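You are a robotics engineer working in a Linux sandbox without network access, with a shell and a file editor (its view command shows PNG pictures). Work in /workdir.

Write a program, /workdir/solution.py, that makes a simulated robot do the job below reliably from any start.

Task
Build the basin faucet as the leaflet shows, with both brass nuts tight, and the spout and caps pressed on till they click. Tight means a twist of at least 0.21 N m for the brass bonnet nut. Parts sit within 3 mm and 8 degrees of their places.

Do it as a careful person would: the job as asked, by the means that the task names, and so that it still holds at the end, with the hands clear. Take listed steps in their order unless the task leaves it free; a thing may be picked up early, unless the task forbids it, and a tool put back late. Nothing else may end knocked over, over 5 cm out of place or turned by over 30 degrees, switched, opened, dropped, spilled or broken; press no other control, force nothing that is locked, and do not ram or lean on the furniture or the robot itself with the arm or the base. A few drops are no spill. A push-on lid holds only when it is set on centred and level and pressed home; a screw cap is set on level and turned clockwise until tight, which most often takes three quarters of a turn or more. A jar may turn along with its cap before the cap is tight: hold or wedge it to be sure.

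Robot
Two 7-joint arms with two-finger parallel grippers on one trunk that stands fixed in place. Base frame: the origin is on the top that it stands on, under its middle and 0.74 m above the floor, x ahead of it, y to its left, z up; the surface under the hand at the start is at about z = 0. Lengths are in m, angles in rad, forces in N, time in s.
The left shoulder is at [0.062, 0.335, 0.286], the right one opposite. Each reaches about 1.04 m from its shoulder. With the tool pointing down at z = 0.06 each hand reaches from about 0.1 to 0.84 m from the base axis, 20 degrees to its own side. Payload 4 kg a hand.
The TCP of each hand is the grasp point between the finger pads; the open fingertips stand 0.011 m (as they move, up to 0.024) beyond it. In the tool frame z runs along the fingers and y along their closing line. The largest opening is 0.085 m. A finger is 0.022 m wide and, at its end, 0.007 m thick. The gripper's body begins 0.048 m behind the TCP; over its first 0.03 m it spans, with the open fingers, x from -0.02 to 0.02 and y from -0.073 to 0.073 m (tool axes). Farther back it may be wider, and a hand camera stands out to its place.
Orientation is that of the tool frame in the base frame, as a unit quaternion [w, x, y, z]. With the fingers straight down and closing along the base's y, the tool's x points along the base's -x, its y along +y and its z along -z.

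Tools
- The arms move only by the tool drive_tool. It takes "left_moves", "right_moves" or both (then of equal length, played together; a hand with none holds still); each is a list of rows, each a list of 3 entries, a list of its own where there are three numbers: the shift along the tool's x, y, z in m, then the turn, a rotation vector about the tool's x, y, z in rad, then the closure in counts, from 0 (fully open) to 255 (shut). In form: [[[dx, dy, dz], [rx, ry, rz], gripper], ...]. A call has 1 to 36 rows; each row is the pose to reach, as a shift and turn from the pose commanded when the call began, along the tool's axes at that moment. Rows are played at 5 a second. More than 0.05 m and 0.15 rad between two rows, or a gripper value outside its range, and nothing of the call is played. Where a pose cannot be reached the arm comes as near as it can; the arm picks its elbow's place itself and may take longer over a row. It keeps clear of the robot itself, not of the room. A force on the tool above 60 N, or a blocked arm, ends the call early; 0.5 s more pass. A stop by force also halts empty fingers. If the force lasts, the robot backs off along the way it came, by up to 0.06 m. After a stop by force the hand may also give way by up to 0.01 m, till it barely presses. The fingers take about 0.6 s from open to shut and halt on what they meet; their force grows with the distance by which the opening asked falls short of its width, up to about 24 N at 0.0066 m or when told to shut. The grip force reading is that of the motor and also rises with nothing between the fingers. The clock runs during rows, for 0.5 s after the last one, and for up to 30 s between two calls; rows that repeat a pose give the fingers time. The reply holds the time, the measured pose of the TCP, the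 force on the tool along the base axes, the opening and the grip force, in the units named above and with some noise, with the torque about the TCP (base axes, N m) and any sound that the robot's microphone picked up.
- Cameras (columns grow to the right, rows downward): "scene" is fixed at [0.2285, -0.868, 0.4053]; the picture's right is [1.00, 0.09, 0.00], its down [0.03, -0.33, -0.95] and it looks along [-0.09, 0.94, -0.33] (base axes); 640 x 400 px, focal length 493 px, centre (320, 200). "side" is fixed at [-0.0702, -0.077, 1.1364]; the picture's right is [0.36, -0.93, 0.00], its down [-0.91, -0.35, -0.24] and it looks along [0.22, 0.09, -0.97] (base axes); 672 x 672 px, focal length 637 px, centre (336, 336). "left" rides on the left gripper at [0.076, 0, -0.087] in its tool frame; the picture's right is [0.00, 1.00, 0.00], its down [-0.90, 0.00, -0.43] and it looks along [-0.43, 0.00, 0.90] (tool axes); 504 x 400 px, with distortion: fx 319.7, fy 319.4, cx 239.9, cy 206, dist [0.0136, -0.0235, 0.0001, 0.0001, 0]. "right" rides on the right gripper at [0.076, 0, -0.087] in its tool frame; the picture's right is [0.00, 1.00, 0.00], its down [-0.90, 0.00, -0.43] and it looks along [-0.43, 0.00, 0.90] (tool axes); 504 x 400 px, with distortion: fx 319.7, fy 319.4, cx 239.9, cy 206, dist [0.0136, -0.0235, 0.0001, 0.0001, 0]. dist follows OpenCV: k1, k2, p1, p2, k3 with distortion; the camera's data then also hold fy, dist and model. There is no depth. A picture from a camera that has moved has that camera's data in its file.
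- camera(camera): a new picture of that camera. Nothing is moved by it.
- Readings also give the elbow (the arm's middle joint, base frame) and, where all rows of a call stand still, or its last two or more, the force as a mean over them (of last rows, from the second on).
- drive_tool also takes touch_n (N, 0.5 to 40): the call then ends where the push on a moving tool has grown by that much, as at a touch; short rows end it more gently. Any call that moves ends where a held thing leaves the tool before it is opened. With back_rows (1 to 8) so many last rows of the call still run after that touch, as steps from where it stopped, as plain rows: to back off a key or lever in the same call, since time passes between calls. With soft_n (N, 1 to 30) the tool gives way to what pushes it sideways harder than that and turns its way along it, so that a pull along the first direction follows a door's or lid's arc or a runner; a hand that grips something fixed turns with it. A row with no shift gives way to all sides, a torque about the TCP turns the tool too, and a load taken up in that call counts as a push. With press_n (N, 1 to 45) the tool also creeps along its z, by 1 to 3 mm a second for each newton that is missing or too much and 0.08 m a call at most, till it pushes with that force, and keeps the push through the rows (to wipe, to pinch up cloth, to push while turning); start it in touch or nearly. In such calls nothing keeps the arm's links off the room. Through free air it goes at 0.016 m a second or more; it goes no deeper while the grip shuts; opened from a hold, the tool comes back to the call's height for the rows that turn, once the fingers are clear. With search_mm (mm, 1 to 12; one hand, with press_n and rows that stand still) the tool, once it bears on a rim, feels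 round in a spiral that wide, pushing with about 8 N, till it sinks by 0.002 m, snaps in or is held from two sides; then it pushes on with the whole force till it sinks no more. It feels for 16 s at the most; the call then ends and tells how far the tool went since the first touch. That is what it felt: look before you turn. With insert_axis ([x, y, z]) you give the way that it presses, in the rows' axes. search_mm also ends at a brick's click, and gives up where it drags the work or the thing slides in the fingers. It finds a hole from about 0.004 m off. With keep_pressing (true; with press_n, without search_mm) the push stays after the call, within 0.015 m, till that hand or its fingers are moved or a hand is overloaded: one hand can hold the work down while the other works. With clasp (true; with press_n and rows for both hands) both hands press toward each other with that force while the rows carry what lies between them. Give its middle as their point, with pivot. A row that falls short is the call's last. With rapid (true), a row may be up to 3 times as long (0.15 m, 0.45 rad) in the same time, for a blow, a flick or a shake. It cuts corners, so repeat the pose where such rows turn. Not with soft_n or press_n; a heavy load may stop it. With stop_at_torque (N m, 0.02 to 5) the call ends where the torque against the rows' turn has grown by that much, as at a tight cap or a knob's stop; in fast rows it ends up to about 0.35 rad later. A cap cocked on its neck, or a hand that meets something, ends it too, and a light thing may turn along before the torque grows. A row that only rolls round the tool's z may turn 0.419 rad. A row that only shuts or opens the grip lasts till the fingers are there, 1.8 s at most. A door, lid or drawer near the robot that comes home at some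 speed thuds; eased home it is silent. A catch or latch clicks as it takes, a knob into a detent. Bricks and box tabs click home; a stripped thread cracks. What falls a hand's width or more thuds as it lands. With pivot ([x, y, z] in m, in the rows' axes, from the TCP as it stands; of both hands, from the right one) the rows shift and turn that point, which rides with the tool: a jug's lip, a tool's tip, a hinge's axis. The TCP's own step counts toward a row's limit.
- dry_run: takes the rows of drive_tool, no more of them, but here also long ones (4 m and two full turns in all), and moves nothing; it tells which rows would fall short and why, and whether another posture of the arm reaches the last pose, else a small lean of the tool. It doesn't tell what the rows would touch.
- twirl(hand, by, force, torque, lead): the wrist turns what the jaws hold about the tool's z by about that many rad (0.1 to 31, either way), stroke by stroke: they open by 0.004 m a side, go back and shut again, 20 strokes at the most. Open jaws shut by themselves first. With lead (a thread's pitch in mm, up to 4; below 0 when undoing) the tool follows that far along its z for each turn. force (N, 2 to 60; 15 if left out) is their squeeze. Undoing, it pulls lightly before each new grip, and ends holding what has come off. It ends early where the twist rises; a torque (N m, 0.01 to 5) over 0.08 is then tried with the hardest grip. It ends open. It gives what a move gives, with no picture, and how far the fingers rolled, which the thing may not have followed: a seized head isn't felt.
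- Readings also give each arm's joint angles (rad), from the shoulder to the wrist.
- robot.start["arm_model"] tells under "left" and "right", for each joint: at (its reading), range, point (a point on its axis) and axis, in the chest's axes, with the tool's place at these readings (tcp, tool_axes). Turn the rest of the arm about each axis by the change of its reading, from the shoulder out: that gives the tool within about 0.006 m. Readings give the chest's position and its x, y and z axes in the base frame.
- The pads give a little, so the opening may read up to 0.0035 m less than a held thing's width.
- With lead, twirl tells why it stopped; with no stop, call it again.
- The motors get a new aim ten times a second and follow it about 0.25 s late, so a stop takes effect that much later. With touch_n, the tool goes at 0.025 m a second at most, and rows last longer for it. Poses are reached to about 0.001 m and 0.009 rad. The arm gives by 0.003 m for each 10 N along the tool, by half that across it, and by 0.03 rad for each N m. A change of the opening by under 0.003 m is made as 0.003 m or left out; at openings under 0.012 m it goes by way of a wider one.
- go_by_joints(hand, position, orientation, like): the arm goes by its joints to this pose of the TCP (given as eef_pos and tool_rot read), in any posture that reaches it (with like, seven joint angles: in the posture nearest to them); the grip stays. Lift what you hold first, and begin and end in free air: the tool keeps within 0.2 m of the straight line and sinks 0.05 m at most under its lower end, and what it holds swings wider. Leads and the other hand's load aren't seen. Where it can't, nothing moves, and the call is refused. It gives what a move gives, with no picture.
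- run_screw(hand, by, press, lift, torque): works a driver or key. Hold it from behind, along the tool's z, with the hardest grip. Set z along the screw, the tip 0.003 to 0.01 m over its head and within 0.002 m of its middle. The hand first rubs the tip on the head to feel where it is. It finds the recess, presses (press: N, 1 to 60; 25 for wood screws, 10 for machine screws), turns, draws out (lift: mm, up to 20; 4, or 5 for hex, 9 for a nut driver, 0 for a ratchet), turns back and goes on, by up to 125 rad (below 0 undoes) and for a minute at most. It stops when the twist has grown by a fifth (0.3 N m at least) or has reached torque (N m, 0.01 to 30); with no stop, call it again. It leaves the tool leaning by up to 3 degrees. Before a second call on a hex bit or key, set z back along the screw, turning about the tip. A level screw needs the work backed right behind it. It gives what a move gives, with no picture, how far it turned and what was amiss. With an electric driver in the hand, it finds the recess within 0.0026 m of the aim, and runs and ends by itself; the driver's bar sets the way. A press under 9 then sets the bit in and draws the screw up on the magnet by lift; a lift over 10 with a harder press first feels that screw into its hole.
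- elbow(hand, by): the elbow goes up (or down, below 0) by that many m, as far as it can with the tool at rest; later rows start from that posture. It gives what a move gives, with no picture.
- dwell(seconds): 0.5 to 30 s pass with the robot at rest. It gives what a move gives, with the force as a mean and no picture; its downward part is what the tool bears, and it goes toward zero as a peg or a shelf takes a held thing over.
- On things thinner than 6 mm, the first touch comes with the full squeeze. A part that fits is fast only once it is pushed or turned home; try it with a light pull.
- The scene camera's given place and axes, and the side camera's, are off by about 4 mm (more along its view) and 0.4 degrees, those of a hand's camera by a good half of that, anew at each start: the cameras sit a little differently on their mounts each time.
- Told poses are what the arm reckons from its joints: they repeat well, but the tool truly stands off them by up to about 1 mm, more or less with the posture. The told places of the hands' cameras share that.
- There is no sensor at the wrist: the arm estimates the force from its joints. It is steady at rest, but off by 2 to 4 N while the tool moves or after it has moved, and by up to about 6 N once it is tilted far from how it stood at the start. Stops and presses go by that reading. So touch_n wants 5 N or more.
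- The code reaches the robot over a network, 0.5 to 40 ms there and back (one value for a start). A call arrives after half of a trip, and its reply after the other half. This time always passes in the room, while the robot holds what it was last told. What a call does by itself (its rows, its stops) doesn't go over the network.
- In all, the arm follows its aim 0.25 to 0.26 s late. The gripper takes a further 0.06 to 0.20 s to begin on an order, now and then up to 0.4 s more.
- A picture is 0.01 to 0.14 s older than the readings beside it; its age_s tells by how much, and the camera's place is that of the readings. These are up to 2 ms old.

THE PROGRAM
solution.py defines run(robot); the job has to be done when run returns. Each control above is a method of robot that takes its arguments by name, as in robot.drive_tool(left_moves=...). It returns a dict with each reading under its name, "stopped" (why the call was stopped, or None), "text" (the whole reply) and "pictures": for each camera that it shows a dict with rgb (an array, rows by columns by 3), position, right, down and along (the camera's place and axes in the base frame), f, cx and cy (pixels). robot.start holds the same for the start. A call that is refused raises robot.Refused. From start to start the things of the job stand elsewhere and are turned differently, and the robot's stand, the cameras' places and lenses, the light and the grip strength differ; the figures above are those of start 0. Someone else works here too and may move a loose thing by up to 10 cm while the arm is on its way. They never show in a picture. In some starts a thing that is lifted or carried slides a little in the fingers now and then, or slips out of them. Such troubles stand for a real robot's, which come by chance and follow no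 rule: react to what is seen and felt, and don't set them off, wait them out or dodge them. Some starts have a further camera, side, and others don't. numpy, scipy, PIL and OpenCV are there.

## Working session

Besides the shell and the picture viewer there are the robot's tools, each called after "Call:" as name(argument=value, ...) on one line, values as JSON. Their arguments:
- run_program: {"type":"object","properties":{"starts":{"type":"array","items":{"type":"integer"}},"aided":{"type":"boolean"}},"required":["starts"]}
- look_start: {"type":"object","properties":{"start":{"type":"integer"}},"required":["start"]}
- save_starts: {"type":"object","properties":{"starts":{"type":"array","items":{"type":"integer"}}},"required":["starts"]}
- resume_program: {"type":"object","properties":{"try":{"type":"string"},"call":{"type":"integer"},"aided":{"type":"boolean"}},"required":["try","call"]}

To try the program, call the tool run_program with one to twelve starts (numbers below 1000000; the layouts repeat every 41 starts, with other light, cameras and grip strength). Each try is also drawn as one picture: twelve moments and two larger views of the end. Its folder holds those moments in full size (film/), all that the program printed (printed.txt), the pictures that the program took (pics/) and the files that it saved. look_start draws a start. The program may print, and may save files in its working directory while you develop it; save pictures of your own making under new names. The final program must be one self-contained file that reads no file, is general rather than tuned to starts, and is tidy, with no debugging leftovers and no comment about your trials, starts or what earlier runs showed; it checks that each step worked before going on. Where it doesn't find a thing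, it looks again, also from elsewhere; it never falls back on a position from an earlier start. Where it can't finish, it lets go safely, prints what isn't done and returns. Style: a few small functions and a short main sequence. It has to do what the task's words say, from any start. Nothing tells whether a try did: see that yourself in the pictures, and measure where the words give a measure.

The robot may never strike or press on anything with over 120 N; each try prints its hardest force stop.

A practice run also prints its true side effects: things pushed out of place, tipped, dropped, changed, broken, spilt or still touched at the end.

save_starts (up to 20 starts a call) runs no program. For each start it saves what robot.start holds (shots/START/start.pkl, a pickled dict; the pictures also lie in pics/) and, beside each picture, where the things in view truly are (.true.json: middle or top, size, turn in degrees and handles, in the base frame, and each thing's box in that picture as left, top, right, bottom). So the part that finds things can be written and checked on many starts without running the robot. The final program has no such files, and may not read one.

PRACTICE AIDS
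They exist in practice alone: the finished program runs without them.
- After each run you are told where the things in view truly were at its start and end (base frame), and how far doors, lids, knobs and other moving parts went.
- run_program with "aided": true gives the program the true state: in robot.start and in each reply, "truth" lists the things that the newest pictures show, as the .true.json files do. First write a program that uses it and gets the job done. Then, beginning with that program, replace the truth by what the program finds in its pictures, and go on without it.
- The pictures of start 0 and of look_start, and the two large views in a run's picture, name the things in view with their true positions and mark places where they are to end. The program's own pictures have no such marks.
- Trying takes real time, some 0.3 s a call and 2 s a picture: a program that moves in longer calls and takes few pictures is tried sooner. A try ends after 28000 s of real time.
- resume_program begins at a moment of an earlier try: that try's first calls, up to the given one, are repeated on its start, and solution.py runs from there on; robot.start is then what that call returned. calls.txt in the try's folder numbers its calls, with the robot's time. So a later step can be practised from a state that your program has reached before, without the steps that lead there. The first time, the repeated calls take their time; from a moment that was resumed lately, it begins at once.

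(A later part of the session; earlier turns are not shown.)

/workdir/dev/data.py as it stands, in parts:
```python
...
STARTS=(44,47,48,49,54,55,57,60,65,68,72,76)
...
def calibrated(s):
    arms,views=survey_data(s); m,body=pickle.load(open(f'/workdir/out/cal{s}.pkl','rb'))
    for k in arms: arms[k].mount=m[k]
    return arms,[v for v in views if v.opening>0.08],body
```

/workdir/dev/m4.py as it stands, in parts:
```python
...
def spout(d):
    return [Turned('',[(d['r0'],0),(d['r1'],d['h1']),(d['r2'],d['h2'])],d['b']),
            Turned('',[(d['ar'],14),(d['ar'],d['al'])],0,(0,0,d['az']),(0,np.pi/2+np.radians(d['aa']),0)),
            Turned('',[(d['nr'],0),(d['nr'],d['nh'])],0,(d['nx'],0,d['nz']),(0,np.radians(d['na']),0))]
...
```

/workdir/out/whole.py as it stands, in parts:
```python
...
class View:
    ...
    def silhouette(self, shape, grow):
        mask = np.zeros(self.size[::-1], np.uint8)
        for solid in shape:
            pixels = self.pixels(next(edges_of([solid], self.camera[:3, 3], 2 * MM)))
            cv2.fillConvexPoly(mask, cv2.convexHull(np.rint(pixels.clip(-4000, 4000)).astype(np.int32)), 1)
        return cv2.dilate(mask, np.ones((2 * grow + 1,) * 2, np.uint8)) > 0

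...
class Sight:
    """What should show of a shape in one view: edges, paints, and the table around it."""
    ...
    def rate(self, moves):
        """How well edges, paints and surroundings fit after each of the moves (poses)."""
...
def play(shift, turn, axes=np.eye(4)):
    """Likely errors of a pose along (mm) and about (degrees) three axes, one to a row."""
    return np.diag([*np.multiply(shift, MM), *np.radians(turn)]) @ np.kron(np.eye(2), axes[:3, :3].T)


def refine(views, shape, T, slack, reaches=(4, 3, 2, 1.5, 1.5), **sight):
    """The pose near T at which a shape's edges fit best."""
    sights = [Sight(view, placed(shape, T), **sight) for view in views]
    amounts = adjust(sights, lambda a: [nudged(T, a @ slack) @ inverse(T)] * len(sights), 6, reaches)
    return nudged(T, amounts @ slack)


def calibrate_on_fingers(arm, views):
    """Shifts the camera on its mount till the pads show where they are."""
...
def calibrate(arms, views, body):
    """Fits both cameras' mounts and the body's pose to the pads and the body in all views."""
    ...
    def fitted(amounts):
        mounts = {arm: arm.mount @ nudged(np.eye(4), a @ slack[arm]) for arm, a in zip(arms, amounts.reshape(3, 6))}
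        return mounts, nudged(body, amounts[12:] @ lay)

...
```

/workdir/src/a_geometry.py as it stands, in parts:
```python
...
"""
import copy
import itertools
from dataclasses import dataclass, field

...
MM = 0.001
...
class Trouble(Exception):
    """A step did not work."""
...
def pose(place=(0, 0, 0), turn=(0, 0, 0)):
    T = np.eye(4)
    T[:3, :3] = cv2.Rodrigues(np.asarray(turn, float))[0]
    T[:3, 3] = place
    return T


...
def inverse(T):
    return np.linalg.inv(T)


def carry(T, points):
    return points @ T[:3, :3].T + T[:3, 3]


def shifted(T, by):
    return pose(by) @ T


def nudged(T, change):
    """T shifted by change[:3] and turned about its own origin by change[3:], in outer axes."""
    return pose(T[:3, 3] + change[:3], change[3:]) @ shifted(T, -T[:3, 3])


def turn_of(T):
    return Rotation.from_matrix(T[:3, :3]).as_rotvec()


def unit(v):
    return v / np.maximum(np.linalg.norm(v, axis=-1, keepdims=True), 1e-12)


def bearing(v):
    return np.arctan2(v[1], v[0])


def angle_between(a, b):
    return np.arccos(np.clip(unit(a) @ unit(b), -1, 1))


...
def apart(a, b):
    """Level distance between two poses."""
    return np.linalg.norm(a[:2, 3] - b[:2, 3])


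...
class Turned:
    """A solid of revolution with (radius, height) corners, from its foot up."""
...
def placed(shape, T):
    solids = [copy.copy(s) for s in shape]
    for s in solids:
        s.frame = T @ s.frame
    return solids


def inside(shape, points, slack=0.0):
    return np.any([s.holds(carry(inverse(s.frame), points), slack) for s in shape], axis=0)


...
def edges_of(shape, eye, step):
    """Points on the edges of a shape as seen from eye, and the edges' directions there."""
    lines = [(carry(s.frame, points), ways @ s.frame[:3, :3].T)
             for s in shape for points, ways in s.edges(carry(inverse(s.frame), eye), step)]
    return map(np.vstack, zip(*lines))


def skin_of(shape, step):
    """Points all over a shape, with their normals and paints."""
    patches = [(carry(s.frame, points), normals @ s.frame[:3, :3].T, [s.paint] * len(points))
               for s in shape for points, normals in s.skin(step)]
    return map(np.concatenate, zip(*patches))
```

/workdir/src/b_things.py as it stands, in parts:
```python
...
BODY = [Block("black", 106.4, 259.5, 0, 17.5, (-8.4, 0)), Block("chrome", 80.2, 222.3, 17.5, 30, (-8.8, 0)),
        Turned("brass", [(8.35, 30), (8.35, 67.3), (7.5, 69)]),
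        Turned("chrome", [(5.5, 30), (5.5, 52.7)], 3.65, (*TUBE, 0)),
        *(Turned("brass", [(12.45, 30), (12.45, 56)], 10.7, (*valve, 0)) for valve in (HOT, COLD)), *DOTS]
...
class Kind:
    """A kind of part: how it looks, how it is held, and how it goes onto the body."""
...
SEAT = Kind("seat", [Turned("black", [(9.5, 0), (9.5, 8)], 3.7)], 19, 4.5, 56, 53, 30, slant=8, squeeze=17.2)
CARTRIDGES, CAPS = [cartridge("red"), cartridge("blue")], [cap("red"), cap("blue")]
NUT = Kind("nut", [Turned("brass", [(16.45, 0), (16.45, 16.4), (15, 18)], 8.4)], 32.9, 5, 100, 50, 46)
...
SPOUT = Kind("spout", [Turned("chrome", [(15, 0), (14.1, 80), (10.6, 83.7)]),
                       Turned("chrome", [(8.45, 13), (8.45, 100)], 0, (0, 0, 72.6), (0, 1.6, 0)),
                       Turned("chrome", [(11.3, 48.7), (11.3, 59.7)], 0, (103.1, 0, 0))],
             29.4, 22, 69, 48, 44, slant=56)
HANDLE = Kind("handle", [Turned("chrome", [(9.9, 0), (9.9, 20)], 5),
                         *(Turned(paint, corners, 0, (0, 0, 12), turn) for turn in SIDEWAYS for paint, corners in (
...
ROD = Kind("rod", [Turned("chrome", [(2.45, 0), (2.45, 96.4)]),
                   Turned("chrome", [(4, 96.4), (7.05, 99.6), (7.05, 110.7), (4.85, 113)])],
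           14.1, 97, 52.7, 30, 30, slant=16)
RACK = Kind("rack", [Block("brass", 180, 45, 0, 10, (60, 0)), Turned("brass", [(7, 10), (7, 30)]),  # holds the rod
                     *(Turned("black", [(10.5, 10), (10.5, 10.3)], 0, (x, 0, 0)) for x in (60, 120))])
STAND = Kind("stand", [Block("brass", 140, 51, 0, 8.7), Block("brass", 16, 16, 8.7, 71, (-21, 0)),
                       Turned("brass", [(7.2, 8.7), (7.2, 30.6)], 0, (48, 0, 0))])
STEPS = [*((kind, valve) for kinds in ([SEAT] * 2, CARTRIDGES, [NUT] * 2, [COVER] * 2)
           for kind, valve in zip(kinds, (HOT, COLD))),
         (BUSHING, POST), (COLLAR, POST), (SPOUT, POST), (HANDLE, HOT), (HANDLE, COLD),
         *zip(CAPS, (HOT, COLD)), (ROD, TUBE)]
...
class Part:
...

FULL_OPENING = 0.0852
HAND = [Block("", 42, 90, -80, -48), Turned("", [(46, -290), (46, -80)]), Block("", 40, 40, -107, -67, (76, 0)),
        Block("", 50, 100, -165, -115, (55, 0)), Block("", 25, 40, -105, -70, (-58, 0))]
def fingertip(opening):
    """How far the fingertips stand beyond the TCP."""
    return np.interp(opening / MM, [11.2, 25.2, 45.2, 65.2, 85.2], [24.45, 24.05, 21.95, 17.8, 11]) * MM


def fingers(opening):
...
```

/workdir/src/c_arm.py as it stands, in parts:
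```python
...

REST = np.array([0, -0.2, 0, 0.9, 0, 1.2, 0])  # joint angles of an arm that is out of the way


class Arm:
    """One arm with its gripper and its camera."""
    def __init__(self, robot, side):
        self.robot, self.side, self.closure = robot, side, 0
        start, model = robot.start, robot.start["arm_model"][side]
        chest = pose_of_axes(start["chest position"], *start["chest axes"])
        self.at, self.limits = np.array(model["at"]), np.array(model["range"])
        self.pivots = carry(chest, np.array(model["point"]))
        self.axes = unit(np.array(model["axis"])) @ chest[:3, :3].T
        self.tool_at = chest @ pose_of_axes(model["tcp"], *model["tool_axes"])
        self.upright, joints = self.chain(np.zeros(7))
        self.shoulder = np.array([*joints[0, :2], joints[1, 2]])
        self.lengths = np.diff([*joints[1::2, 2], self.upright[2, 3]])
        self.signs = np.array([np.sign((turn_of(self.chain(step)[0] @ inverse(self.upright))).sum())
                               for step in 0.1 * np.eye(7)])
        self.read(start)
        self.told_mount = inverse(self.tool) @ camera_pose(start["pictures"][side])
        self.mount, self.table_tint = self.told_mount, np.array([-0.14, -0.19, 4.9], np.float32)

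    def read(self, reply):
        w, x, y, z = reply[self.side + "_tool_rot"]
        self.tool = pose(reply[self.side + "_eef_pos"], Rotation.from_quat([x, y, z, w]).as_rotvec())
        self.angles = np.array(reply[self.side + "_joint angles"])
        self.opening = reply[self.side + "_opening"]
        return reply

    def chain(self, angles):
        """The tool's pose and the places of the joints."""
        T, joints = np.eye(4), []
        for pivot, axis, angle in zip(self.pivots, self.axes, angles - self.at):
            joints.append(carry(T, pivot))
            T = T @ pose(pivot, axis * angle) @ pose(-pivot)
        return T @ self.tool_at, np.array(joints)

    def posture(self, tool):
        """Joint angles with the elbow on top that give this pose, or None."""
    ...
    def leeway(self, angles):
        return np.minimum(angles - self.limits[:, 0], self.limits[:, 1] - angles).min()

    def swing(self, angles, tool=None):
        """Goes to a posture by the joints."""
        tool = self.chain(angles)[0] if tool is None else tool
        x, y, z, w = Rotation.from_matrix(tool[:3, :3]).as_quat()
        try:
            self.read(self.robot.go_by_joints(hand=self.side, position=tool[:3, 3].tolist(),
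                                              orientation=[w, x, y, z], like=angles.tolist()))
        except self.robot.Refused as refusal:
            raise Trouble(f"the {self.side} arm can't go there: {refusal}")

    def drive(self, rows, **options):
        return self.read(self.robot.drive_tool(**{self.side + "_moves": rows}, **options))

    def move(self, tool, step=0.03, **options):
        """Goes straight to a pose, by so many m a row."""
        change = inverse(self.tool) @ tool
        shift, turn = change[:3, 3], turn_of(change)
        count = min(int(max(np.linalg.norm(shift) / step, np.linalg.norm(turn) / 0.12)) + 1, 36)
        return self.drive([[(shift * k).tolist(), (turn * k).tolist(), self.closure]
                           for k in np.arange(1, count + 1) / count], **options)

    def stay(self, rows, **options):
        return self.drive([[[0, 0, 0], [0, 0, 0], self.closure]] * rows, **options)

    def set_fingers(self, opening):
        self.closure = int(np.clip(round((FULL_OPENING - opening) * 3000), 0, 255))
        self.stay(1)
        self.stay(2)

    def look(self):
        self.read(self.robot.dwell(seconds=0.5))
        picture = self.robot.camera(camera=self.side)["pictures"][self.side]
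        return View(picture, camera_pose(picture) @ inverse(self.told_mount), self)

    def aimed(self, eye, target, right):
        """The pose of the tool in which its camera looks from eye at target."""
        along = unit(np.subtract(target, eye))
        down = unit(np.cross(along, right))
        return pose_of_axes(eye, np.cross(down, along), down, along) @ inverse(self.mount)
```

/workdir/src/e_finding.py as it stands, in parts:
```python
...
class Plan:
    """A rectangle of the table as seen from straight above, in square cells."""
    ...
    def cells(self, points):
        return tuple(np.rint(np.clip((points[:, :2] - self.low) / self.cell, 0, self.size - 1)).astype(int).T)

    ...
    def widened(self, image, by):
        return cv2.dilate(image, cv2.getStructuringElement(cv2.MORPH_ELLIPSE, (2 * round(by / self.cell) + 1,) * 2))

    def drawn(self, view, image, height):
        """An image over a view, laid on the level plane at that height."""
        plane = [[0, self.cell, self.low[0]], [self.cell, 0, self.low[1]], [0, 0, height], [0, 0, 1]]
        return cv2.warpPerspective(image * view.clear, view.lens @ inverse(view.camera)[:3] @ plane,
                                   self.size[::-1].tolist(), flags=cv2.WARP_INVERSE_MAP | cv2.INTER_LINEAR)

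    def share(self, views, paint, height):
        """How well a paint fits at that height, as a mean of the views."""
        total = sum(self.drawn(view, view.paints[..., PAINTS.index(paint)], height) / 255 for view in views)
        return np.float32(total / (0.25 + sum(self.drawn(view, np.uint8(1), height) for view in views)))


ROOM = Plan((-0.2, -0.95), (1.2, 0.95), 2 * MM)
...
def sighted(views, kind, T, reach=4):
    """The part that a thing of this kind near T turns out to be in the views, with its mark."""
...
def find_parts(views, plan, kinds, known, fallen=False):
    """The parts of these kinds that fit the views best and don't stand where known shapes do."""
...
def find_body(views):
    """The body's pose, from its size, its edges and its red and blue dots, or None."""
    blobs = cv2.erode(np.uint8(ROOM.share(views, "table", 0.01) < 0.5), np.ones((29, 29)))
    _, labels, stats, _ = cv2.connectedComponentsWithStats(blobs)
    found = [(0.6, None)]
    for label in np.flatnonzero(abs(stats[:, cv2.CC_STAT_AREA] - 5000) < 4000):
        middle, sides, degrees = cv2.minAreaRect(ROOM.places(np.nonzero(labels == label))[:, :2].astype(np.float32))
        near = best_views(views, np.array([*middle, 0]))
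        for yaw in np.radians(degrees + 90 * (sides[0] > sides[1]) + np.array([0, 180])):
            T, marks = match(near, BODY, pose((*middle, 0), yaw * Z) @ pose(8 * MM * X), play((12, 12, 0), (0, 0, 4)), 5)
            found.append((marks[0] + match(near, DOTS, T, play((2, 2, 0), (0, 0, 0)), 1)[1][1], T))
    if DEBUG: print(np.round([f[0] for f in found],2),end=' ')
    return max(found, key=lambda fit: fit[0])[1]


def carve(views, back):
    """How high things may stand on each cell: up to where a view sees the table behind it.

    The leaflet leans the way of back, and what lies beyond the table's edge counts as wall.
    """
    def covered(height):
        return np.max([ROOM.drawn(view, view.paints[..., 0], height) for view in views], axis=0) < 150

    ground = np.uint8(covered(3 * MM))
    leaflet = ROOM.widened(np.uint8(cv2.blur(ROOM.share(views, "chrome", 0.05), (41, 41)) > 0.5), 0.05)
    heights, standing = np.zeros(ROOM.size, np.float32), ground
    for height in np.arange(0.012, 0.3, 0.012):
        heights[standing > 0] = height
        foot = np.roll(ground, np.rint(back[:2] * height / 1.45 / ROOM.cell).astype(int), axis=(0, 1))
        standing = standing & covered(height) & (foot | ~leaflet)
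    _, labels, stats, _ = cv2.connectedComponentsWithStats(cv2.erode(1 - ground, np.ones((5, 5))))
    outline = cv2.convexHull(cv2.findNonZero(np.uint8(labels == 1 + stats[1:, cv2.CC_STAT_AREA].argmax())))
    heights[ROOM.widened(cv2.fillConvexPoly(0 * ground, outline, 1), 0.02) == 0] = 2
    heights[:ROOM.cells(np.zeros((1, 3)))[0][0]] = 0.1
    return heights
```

View /workdir/out/a.png

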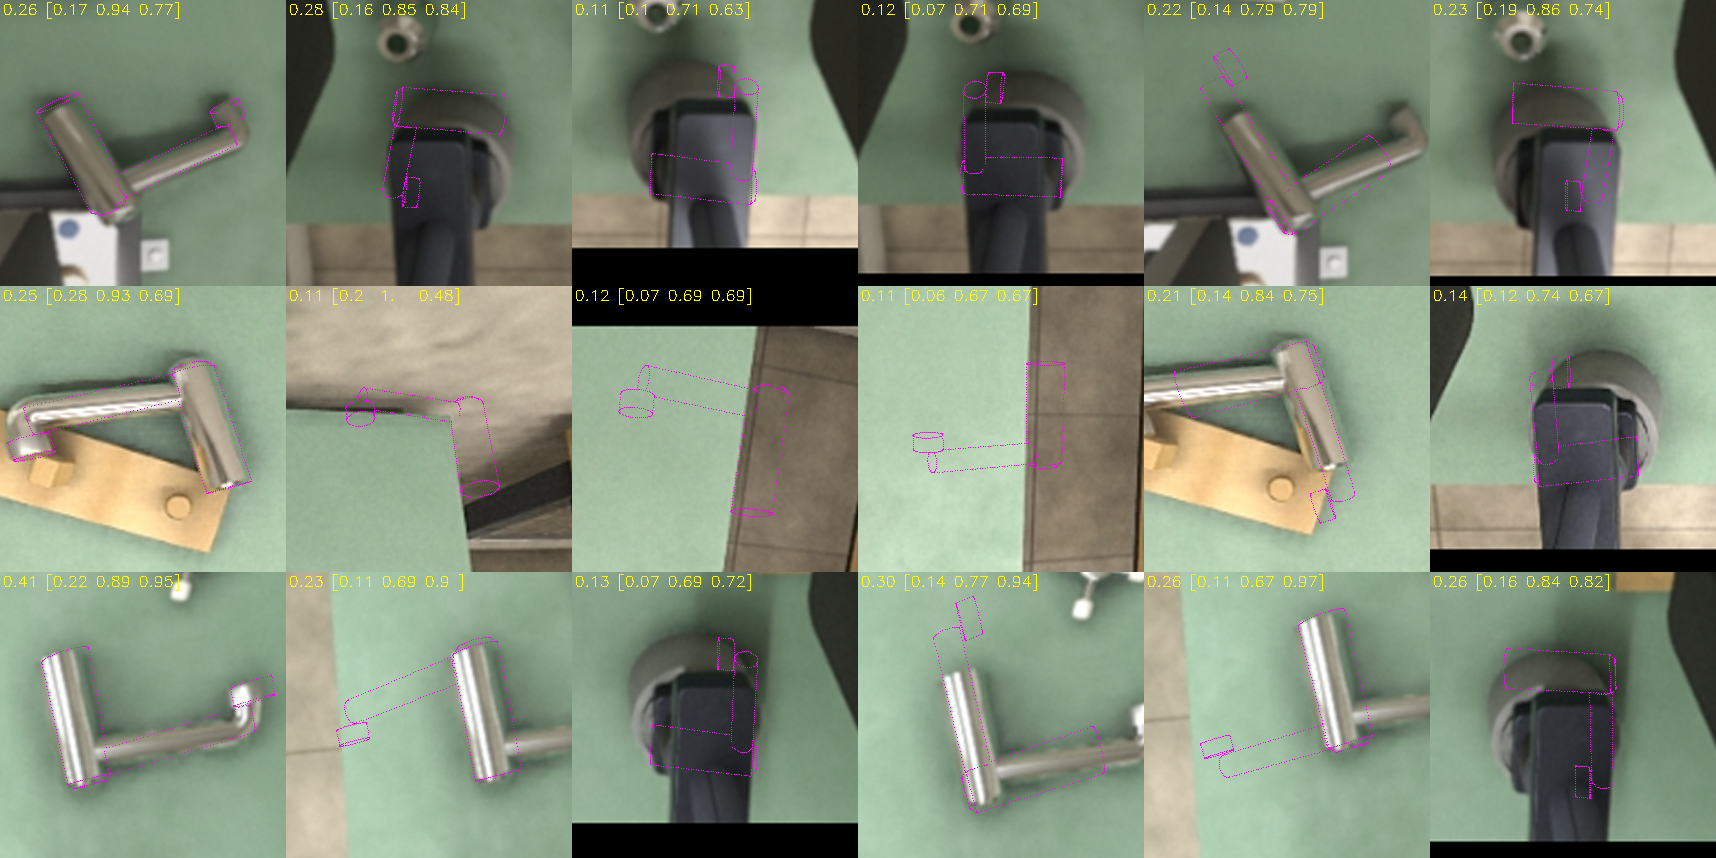

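```bash
cd /workdir && python - <<'E'
s=open('src/e_finding.py').read()
s=s.replace("    if DEBUG: print(np.round([f[0] for f in found],2),end=' ')\n","")
s=s.replace("def carve(views, back):","def carve(views, known, back):")
s=s.replace('''    """How high things may stand on each cell: up to where a view sees the table behind it.
''','''    """How high other things than the known may stand on each cell: up to where a view sees the table behind.
''')
s=s.replace('''    ground = np.uint8(covered(3 * MM))
''','''    hidden = [np.uint8(view.silhouette([solid for shape in known for solid in shape], 4)) for view in views]
    explained, open_to_view = (np.max([ROOM.drawn(view, mask == wanted, 0) for view, mask in zip(views, hidden)], axis=0)
                               for wanted in (1, 0))
    ground = np.uint8(covered(3 * MM) & (explained <= open_to_view))
''')
s=s.replace("cv2.warpPerspective(image * view.clear,","cv2.warpPerspective(np.uint8(image * view.clear),")
s=s.replace("self.drawn(view, np.uint8(1), height)","self.drawn(view, 1, height)")
open('src/e_finding.py','w').write(s)

s=open('src/b_things.py').read()
s=s.replace('''FULL_OPENING = 0.0852
''','''POLE = [Turned("", [(50, 0), (50, 150)]), Turned("", [(25, 150), (25, 1200)], 0, (-20, -10, 0))]
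FULL_OPENING = 0.0852
''')
s=s.replace('''                       Turned("chrome", [(11.3, 48.7), (11.3, 59.7)], 0, (103.1, 0, 0))],''','''                       Turned("chrome", [(11.3, 48.7), (11.3, 59.7), (8.45, 60), (8.45, 72)], 0, (102, 0, 0))],''')
open('src/b_things.py','w').write(s)

s=open('src/c_arm.py').read()
s=s.replace('''REST = np.array([0, -0.2, 0, 0.9, 0, 1.2, 0])  # joint angles of an arm that is out of the way


''','')
s=s.replace("self.robot, self.side, self.closure = robot, side, 0\n","self.robot, self.side, self.closure = robot, side, 0\n        self.load = None  # the part in the fingers, with its pose in the tool frame\n")
s=s.replace("        self.read(start)\n","""        self.mirror = np.array([1, np.sign(self.shoulder[1]), 1])
        self.rest = self.chain(np.array([-0.15 * self.mirror[1], -0.1, 0, 0.7, 0, 1.1, 0]) * self.signs)[0]
        self.foot = [Turned("", [(50, 0), (50, 350)], 0, self.shoulder * (1, 1, 0) / MM)]
        self.read(start)
""")
i=s.index("    def swing("); j=s.index("    def drive(")
s=s[:i]+'''    def swing(self, tool, angles):
        """Goes to a pose by the joints."""
        x, y, z, w = Rotation.from_matrix(tool[:3, :3]).as_quat()
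        self.read(self.robot.go_by_joints(hand=self.side, position=tool[:3, 3].tolist(),
                                          orientation=[w, x, y, z], like=angles.tolist()))

'''+s[j:]
s=s.replace('''    def set_fingers(self, opening):
        self.closure = int(np.clip(round((FULL_OPENING - opening) * 3000), 0, 255))
        self.stay(1)
        self.stay(2)
''','''    def reach(self, tool, **options):
        """Goes straight to a pose, and makes sure that it got there."""
        self.move(tool, **options)
        if np.linalg.norm((self.tool - tool)[:3, 3]) > 3 * MM:
            raise Trouble(f"the {self.side} hand stopped short")

    def press(self, force, rows, **options):
        """Pushes straight down; tells whether that made a click."""
        reply = self.stay(rows, press_n=force, insert_axis=(-self.tool[2, :3]).tolist(), **options)
        return "snap" in reply["text"] or "click" in reply["text"]

    def set_fingers(self, opening):
        closure, self.closure = self.closure, int(np.clip(round((FULL_OPENING - opening) * 3000), 0, 255))
        if closure != self.closure:
            self.stay(1)
            self.stay(2)
''')
open('src/c_arm.py','w').write(s)
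E
cat > src/f_planning.py <<'E'


# ---------------------------------------------------------------- planning moves

STAND_OFF = pose(-0.09 * Z)  # from a grip to where the hand's camera looks at it
PLAY = 14 * MM  # by which the open fingers are wider than a part
HAND_POINTS = next(skin_of(HAND, 10 * MM))
LINK_RING = 0.045 * np.vstack([np.eye(3), -np.eye(3)])


@functools.cache
def finger_points(opening):
    points, normals, _ = skin_of(fingers(opening), 3 * MM)
    return points[normals[:, 2] > -0.5]


def relief(shapes):
    """The heights of some shapes over the cells of the room."""
    heights = np.zeros(ROOM.size, np.float32)
    rims = [next(edges_of([solid], 9 * Z, 2 * MM)) for shape in shapes for solid in shape]
    for rim in sorted(rims, key=lambda rim: rim[:, 2].max()):
        cv2.fillConvexPoly(heights, cv2.convexHull(np.column_stack(ROOM.cells(rim)[::-1])), rim[:, 2].max())
    return heights


class Clearance:
    """What the arms have to keep clear of."""

    def __init__(self, bench, without=None):
        self.near = np.maximum(bench.other_things, relief(bench.shapes(without)))
        self.far = ROOM.widened(self.near, 12 * MM)

    @staticmethod
    def under(heights, points, margin):
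        return np.count_nonzero(points[:, 2] < heights[ROOM.cells(points)] + margin)

    def allows(self, arm, angles, wide_points=np.empty((0, 3))):
        """Whether the hand, the arm and more points of the tool frame stay well clear in a posture."""
        tool, joints = arm.chain(angles)
        links = (np.linspace(joints[3], joints[5], 9)[:, None] + LINK_RING).reshape(-1, 3)
        return not self.under(self.far, np.vstack([carry(tool, HAND_POINTS), links, carry(tool, wide_points)]), 8 * MM)

    def cost(self, arm, tool, opening):
        """How awkward a pose of the hand is; infinite where it or the ways out of it aren't free."""
        points = carry(tool, finger_points(opening))
        if self.under(self.near, points, 0.8 * MM):
            return np.inf
        postures = [arm.posture(T) for T in (tool, tool @ STAND_OFF, shifted(tool, 0.1 * Z))]
        if any(angles is None or not self.allows(arm, angles) for angles in postures):
            return np.inf
        strain = max(max(0.35 - arm.leeway(angles), 0.7 - abs(angles[3]), 0.25 - abs(angles[5]), 0) for angles in postures)
        crowding = self.under(self.far, points, 0.8 * MM) / 400
        return 2 * angle_between(tool[:3, 2], -Z) ** 2 + strain + crowding + 0.01 * abs(postures[0] - arm.angles).sum()


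@functools.cache
def grips_of(kind, slant):
    """Poses of the tool in a part's frame that hold it at a slant (degrees) to its axis."""
    slant, width = np.radians(slant), kind.width * MM
    middle = (kind.tips + 11 * abs(np.sin(slant)) + 4 * np.cos(slant)) * MM
    grips = [pose(middle * Z, spin * Z) @ pose(turn=(np.pi + slant) * Y) @ pose((4 * MM - fingertip(width)) * Z)
             for spin in np.radians(kind.spins)]
    points = np.vstack([finger_points(width + PLAY), HAND_POINTS])
    return [grip for grip in grips if not inside(kind.shape, carry(grip, points), 1.5 * MM).any()]


def choose_grip(bench, part, goal, most_slant):
    """The arm and grip for taking a part to the goal, and how it is turned there; or None."""
    clearance, best = Clearance(bench, part), (np.inf, None)

    def cheapest(arm, T, grips):
        level = [grip for grip in grips if abs((T @ grip)[2, 1]) < 0.14]
        return min([(np.inf, None), *((clearance.cost(arm, T @ grip, part.kind.width * MM + PLAY)
                                       + 2 * abs((T @ grip)[2, 1]), grip) for grip in level)], key=lambda option: option[0])

    for slant, arm in itertools.product(sorted(range(-most_slant, most_slant + 1, 8), key=abs), bench.arms):
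        if 2 * np.radians(slant) ** 2 < best[0]:
            cost, grip = cheapest(arm, part.pose, grips_of(part.kind, slant))
            more, end = cheapest(arm, goal, grips_of(part.kind, slant)) if cost < best[0] else (np.inf, None)
            if cost + more < best[0]:
                best = cost + more, (arm, grip, end @ inverse(grip))
    return best[1]


def travel(bench, arm, tool):
    """Takes a hand to a pose by the lowest free way, with the other arm out of it."""
    for other in bench.arms:
        if other is not arm and tool is not arm.rest and np.linalg.norm((other.tool - other.rest)[:3, 3]) > 0.02:
            travel(bench, other, other.rest)
    clearance, points = Clearance(bench), finger_points(round(arm.opening, 3))[::5]
    if arm.load:
        points = np.vstack([points, next(skin_of(arm.load.solids, 6 * MM))])
    for rise, lift in sorted(itertools.product(np.arange(0, 0.3, 0.03), repeat=2), key=sum):
        first, last = shifted(arm.tool, lift * Z), shifted(tool, rise * Z)
        start, end = arm.posture(first) if lift else arm.angles, arm.posture(last)
        if start is None or end is None:
            continue
        way = np.linspace(start, end, int(abs(end - start).max() / 0.04) + 3)[1:-1]
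        if all(clearance.allows(arm, angles, points) for angles in way[np.argsort(np.arange(len(way)) % 5)]):
            if lift:
                arm.reach(first)
            arm.swing(last, end)
            return arm.reach(tool)
    raise Trouble(f"the {arm.side} arm has no free way")


def free_places(bench, part):
    """Poses on the bare table between the arms, the roomiest first."""
    room = cv2.distanceTransform(np.uint8(Clearance(bench, part).near == 0), cv2.DIST_L2, 5) * ROOM.cell
    places = np.array(list(itertools.product(np.arange(0.2, 0.62, 0.02), np.arange(-0.3, 0.31, 0.02), [0])))
    worth = np.minimum(room[ROOM.cells(places)], 0.06) - 0.1 * np.linalg.norm(places - 0.38 * X, axis=1)
    kept = []
    for place in places[np.argsort(-worth)[:120]]:
        if all(np.linalg.norm(place - other) > 0.07 for other in kept):
            kept.append(place)
    return [pose(place) for place in kept]
E
cat > src/g_bench.py <<'E'


# ---------------------------------------------------------------- what is known of the table

SURVEY = [((0.38, 0.27), (0.16, 0.48), 85), ((0.45, 0.27), (0.45, 0.52), 85), ((0.57, 0.22), (0.70, 0.28), 85),
          ((0.57, 0.05), (0.78, 0.03), 85), ((0.53, 0.17), (0.42, 0.20), 45), ((0.38, 0.10), (0.22, 0.10), 85),
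          ((0.36, 0.19), (0.20, 0.22), 20)]  # eye, target and opening (mm), for the left arm


class Bench:
    """The arms, the body, the loose and the fitted parts, and the heights of all other things."""

    def __init__(self, robot):
        self.arms = [Arm(robot, side) for side in ("left", "right")]
        self.body, self.loose, self.fitted = None, [], []
        self.other_things, self.surveys = np.zeros(ROOM.size, np.float32), 0

    def fixed(self):
        body = [] if self.body is None else [placed(BODY, self.body)]
        return [POLE, *(arm.foot for arm in self.arms), *body, *(part.solids for part in self.fitted)]

    def shapes(self, without=None):
        return self.fixed() + [part.solids for part in self.loose if part is not without]

    def look_around(self):
        """Pictures of the whole table, each time from a little elsewhere."""
        aside = np.array([(0, 0, 0.52), (0.04, -0.03, 0.46), (-0.02, -0.02, 0.49)][self.surveys % 3])
        self.surveys += 1
        for arm, (eye, target, opening) in itertools.product(self.arms, SURVEY):
            try:
                arm.set_fingers(opening * MM)
                travel(self, arm, arm.aimed(((*eye, 0) + aside) * arm.mirror, (*target, 0) * arm.mirror, -Y))
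                yield arm.look()
            except (Trouble, arm.robot.Refused) as trouble:
                print("one view is left out:", trouble)

    def survey(self):
        """Finds the body, if need be, and all that is still loose."""
        views = list(self.look_around())
        if self.body is None:
            for arm in self.arms:
                calibrate_on_fingers(arm, [view for view in views if view.arm is arm])
            body = find_body(views)
            if body is None:
                raise Trouble("the faucet's body isn't seen")
            self.body = calibrate(self.arms, views, body)
        table = ROOM.places(np.nonzero(cv2.erode(ROOM.share(views, "table", 0), np.ones((15, 15))) > 0.5))
        plan = Plan(table.min(axis=0) - 0.03, table.max(axis=0) + 0.03, 3 * MM)
        wanted = [kind for kind, _ in STEPS[len(self.fitted):]]
        self.loose = find_parts(views, plan, [RACK, STAND, *(kind for kind in wanted if kind is not ROD)], self.fixed())
        self.loose += [Part(ROD, part.pose @ pose(5 * MM * Z)) for part in self.loose if part.kind is RACK]
        for part in self.loose:
            if part.kind in wanted:
                wanted.remove(part.kind)
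        self.loose += find_parts(views, plan, wanted, self.shapes(), fallen=True)
        self.other_things = carve(views, self.shapes(), -self.body[:3, 0])

    def loose_part(self, kind):
        """The best seen loose part of a kind."""
        if not any(part.kind is kind for part in self.loose):
            self.survey()
        parts = [part for part in self.loose if part.kind is kind]
        if not parts:
            raise Trouble(f"no {kind.name} is seen")
        return max(parts, key=lambda part: part.mark)

    def review(self, part, views):
        """Measures a loose part in close views, and seeks it there if it was moved."""
        seen = sighted(views, part.kind, part.pose)
        if seen.mark < max(0.2, part.mark / 2):
            plan = Plan(part.pose[:3, 3] - 0.2, part.pose[:3, 3] + 0.2, 2 * MM)
            seen = max([seen, *(found for fallen in (False, True) for found in find_parts(
                views, plan, [part.kind], self.shapes(part), fallen))], key=lambda found: found.mark)
        if seen.mark < 0.2:
            self.loose.remove(part)
            raise Trouble(f"the {part.kind.name} is no longer where it was")
        part.pose = seen.pose
E
cat > src/h_job.py <<'E'


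# ---------------------------------------------------------------- handling parts

def close_views(bench, arm, part):
    """A picture of a part from where the hand is, and two more from the sides if it lies flat."""
    views, tool = [arm.look()], arm.tool
    for side in (-1, 1) if part.pose[2, 2] < 0.95 else ():
        swung = nudged(part.pose, np.r_[0.03 * Z, 0.35 * side * unit(np.cross(tool[:3, 1], Z))]) @ inverse(part.pose) @ tool
        with contextlib.suppress(Trouble):
            travel(bench, arm, swung)
            views.append(arm.look())
    return views


def take(bench, part, goal, most_slant):
    """Looks at a loose part and lifts it; gives the arm and the part's pose at the goal, or None if no grip suits."""
    for _ in range(4):
        choice = choose_grip(bench, part, goal, most_slant)
        if choice is None:
            return None
        arm, grip, turn = choice
        travel(bench, arm, part.pose @ grip @ STAND_OFF)
        arm.set_fingers(part.kind.width * MM + PLAY)
        planned = part.pose
        bench.review(part, close_views(bench, arm, part))
        if np.linalg.norm((part.pose - planned)[:3, 3]) < 5 * MM and np.linalg.norm(turn_of(inverse(planned) @ part.pose)) < 0.1:
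            break
    else:
        raise Trouble(f"the {part.kind.name} doesn't stay put")
    if np.linalg.norm((arm.tool - planned @ grip @ STAND_OFF)[:3, 3]) > 5 * MM:
        travel(bench, arm, part.pose @ grip @ STAND_OFF)
    grasp(arm, part, grip)
    bench.loose.remove(part)
    arm.reach(shifted(arm.tool, 0.04 * Z), step=0.01)
    return arm, goal @ turn


def grasp(arm, part, grip):
    """Slides the open fingers over a part and shuts them on it."""
    arm.reach(part.pose @ grip @ pose(-0.035 * Z))
    arm.reach(part.pose @ grip, step=0.005, touch_n=8)
    arm.set_fingers(part.kind.squeeze * MM)
    if not -4.5 < arm.opening / MM - part.kind.width < 2.5:
        raise Trouble(f"the fingers didn't shut on the {part.kind.name}")
    arm.load = Part(part.kind, inverse(grip))


def let_go(arm):
    """Opens the fingers and backs away along them."""
    arm.set_fingers(max(arm.opening, arm.load.kind.width * MM if arm.load else 0) + PLAY - 2 * MM)
    arm.load = None
    arm.move(arm.tool @ pose(-0.03 * Z), step=0.01)
    arm.move(arm.tool @ pose(-0.06 * Z))


def feel_load(arm, view):
    """Measures how the part sits in the fingers."""
    load, pads = arm.load, view.tool @ pose((fingertip(arm.opening) - 6 * MM) * Z)
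    shape = placed(load.kind.shape, inverse(pads) @ view.tool @ load.pose)
    if abs(arm.opening / MM - load.kind.width) > 5 or Sight(view, placed(shape, pads), held=True).rate(np.eye(4)[None])[0, 1] < 0.25:
        arm.load = None
        raise Trouble(f"the {load.kind.name} slipped out")
    found = refine([view], shape, pads, play((1.5, 0.3, 0.4), (0.3, 1, 0.5), view.tool), held=True)
    load.pose = inverse(view.tool) @ found @ inverse(pads) @ view.tool @ load.pose


def line_up(bench, arm, place):
    """Brings the held part to a pose given on the body, by what the camera sees of both; gives the body's pose."""
    for _ in range(4):
        view = arm.look()
        feel_load(arm, view)
        screens = [solid for part in bench.fitted for solid in part.solids] + placed(arm.load.solids, view.tool)
        body = refine([view], BODY, bench.body, play((1.5, 1.5, 0.7), (0.1, 0.1, 0.3)), screens=screens)
        off = apart(view.tool @ arm.load.pose, body @ place)
        arm.move(body @ place @ inverse(arm.load.pose), step=0.004)
        if off < 0.5 * MM:
            break
    return body


def set_on(bench, arm, goal):
    """Lowers the held part to its goal on the body, as far as it goes without force."""
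    kind, place = arm.load.kind, inverse(bench.body) @ goal
    above = pose((kind.entry + 6 - kind.release) * MM * Z)
    travel(bench, arm, goal @ above @ inverse(arm.load.pose))
    for attempt in range(4):
        body = line_up(bench, arm, place @ above)

        def short():
            return (arm.tool @ arm.load.pose - body @ place)[2, 3] / MM

        arm.move(body @ place @ inverse(arm.load.pose), step=0.003, touch_n=6)
        if kind in CARTRIDGES and 2 < short() < 9:
            arm.move(shifted(arm.tool, 2 * MM * Z))
            place = place @ pose(turn=np.pi / 2 * np.sign(arm.angles[6] * arm.signs[6]) * Z)
            arm.move(body @ shifted(place, (short() + 0.5) * MM * Z) @ inverse(arm.load.pose))
            arm.move(body @ place @ inverse(arm.load.pose), step=0.002, touch_n=6)
        if short() > 2 + 4 * (kind in CAPS) and kind is not SEAT:
            arm.press(9, 1, search_mm=3)
            arm.move(shifted(arm.tool, -short() * MM * Z), step=0.003, touch_n=6)
        if short() < 2 + 4 * (kind in CAPS):
            return body @ place
        arm.move(shifted(arm.tool, (kind.entry + 6 - kind.release - short()) * MM * Z), step=0.005)
    raise Trouble(f"the {kind.name} doesn't go on")


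def set_down(bench, arm, goal):
    """Stands the held part on the table."""
    kind = arm.load.kind
    travel(bench, arm, shifted(goal, 0.025 * Z) @ inverse(arm.load.pose))
    feel_load(arm, arm.look())
    arm.move(shifted(goal, 0.01 * Z) @ inverse(arm.load.pose), step=0.005)
    arm.move(shifted(goal, -1 * MM * Z) @ inverse(arm.load.pose), step=0.002, touch_n=5)
    let_go(arm)
    bench.loose.append(Part(kind, goal, 0.4))


def fetch(bench, kind, goal):
    """Takes a part of a kind so that it can go to the goal, by way of a free place if need be."""
    part = bench.loose_part(kind)
    taken = take(bench, part, goal, kind.slant)
    if taken:
        return taken
    for place in free_places(bench, part):
        taken = choose_grip(bench, Part(kind, place), goal, kind.slant) and take(bench, part, place, 56)
        if taken:
            set_down(bench, *taken)
            return fetch(bench, kind, goal)
    raise Trouble(f"the {kind.name} can't be reached")


def click_home(arm):
    if not any(arm.press(force, 6) for force in (10, 16, 22)):
        raise Trouble(f"the {arm.load.kind.name} didn't click")


def regrip(bench, part, ends):
    """Puts the open fingers of an upright hand round a part on the body, so that they can turn it by these angles."""
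    kind = part.kind
    clearance, opening = Clearance(bench, part), kind.width * MM + PLAY
    cost, arm, grip = min(((max(clearance.cost(arm, part.pose @ pose(turn=end * Z) @ grip, opening) for end in ends), arm, grip)
                           for arm in bench.arms for grip in grips_of(kind, 0)), key=lambda option: option[0])
    if cost == np.inf:
        raise Trouble(f"the {kind.name} can't be reached from above")
    travel(bench, arm, part.pose @ grip @ STAND_OFF)
    arm.set_fingers(opening)
    view = arm.look()
    body = refine([view], BODY, bench.body, play((1.5, 1.5, 0.7), (0.1, 0.1, 0.3)),
                  screens=[solid for other in (part, *bench.fitted) for solid in other.solids])
    grasp(arm, Part(kind, body @ inverse(bench.body) @ part.pose), grip)
    return arm


def tighten(bench, arm, nut):
    if angle_between(arm.tool[:3, 2], -Z) > 0.04:
        let_go(arm)
        arm = regrip(bench, nut, [0])
    for torque in (0.3, 0.3, 0.3):
        reply = arm.read(arm.robot.twirl(hand=arm.side, by=30, force=20, torque=torque, lead=1.5))
        if "torque" in (reply["stopped"] or ""):
            break
    else:
        raise Trouble("the nut doesn't get tight")
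    arm.read(arm.robot.twirl(hand=arm.side, by=1, force=20, torque=0.4, lead=1.5))
    return arm


def swing_spout(bench, arm, spout):
    let_go(arm)
    front = -bearing((inverse(bench.body) @ spout.pose)[:3, 0])
    arm = regrip(bench, Part(SPOUT_TOP, spout.pose), np.linspace(0, front, 9))
    arm.move(arm.tool @ pose(turn=-front * Z))
    click_home(arm)
    spout.pose = spout.pose @ pose(turn=front * Z)
    return arm


def fit(bench, kind, spot):
    """One step of the leaflet."""
    arm, goal = fetch(bench, kind, bench.body @ pose(np.array([*spot, kind.release]) * MM))
    set_on(bench, arm, goal)
    part = Part(kind, goal)
    if kind is NUT:
        arm = tighten(bench, arm, part)
    elif kind is SPOUT:
        arm = swing_spout(bench, arm, part)
    elif kind in CAPS:
        click_home(arm)
    let_go(arm)
    part.pose = shifted(part.pose, (kind.home - kind.release) * MM * Z)
    check(bench, arm, part)
    bench.fitted.append(part)


def check(bench, arm, part):
    arm.look()


def make_safe(bench):
    """Leaves both hands empty and clear of the things."""
    for arm in bench.arms:
        if arm.load:
            kind = arm.load.kind
            arm.move(shifted(arm.tool, 0.05 * Z), step=0.01)
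            held = Part(kind, arm.tool @ arm.load.pose)
            with contextlib.suppress(Trouble):
                set_down(bench, arm, free_places(bench, None)[0] @ pose(turn=bearing(held.pose[:3, 0]) * Z))
        if arm.tool[2, 3] < 0.2:
            let_go(arm)


def run(robot):
    bench, troubles = Bench(robot), 0
    while len(bench.fitted) < len(STEPS) and troubles < 6:
        try:
            if bench.body is None:
                bench.survey()
            fit(bench, *STEPS[len(bench.fitted)])
            troubles = 0
        except (Trouble, robot.Refused) as trouble:
            print("trouble:", trouble)
            troubles += 1
            make_safe(bench)
    if len(bench.fitted) < len(STEPS):
        print("not done:", ", ".join(kind.name for kind, _ in STEPS[len(bench.fitted):]))
E
python - <<'E'
s=open('/workdir/src/a_geometry.py').read()
s=s.replace("import copy\nimport itertools\nfrom dataclasses import dataclass, field","import contextlib\nimport copy\nimport functools\nimport itertools\nfrom dataclasses import dataclass, replace")
open('/workdir/src/a_geometry.py','w').write(s)
s=open('/workdir/src/b_things.py').read()
s=s.replace("HANDLE = Kind(","SPOUT_TOP = replace(SPOUT, tips=54, spins=range(0, 360, 180))\nHANDLE = Kind(")
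open('/workdir/src/b_things.py','w').write(s)
E
cd dev && cat > p9.py <<'E'
from data import *
class Bot2:
    Refused=RuntimeError
    def __init__(s,start): s.start=start
for s in (map(int,sys.argv[1:]) if sys.argv[1:] else STARTS):
    arms,views,body=calibrated(s); t=time.time()
    B=Bench.__new__(Bench); B.arms=list(arms.values()); B.body=body; B.loose=[]; B.fitted=[]; B.surveys=0
    B.look_around=lambda:views; B.survey(); out=[]; t0=time.time()
    for a in B.arms: a.robot=None
    pickle.dump((B.loose,B.other_things),open(f'../out/found{s}.pkl','wb'))
    for kind,spot in STEPS:
        ps=[p for p in B.loose if p.kind is kind]; goal=body@pose(np.array([*spot,kind.release])*MM)
        if not ps: out.append(kind.name+':NONE')
        else:
            p=ps[0]; c=choose_grip(B,p,goal,kind.slant); tag=''
            if c is None:
                for pl in free_places(B,p):
                    c=choose_grip(B,Part(kind,pl),goal,kind.slant) and choose_grip(B,p,pl,56)
                    if c: tag='via'; break
            if c is None: out.append(f'{kind.name}:FAIL{p.pose[:2,3]}')
            else:
                sl=np.degrees(angle_between(c[1][:3,2],-Z))
                if sl>1 or tag: out.append(f'{kind.name}:{c[0].side[0]}{sl:.0f}{tag}')
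            B.loose.remove(p)
        B.fitted.append(Part(kind,body@pose(np.array([*spot,kind.home])*MM)))
    print(s,np.round([t0-t,time.time()-t0]),*out)
E
(python p9.py 44 47 48 49 54 55 > ../out/l1 & python p9.py 57 60 65 68 72 76 > ../out/l2; wait; cat ../out/l1 ../out/l2)
```

```text
Traceback (most recent call last):
  File "/workdir/dev/p9.py", line 8, in <module>
    B.look_around=lambda:views; B.survey(); out=[]; t0=time.time()
                                ~~~~~~~~^^
  File "/workdir/out/whole.py", line 941, in survey
    self.loose += find_parts(views, plan, wanted, self.shapes(), fallen=True)
                  ~~~~~~~~~~^^^^^^^^^^^^^^^^^^^^^^^^^^^^^^^^^^^^^^^^^^^^^^^^^
  File "/workdir/out/whole.py", line 731, in find_parts
    return [choices[i][j] for i, j in zip(*linear_sum_assignment(-worth)) if worth[i, j]]
                                           ~~~~~~~~~~~~~~~~~~~~~^^^^^^^^
ValueError: expected a matrix (2-D array), got a 1 array
Traceback (most recent call last):
  File "/workdir/dev/p9.py", line 8, in <module>
    B.look_around=lambda:views; B.survey(); out=[]; t0=time.time()
                                ~~~~~~~~^^
  File "/workdir/out/whole.py", line 941, in survey
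    self.loose += find_parts(views, plan, wanted, self.shapes(), fallen=True)
                  ~~~~~~~~~~^^^^^^^^^^^^^^^^^^^^^^^^^^^^^^^^^^^^^^^^^^^^^^^^^
  File "/workdir/out/whole.py", line 731, in find_parts
    return [choices[i][j] for i, j in zip(*linear_sum_assignment(-worth)) if worth[i, j]]
                                           ~~~~~~~~~~~~~~~~~~~~~^^^^^^^^
ValueError: expected a matrix (2-D array), got a 1 array
```

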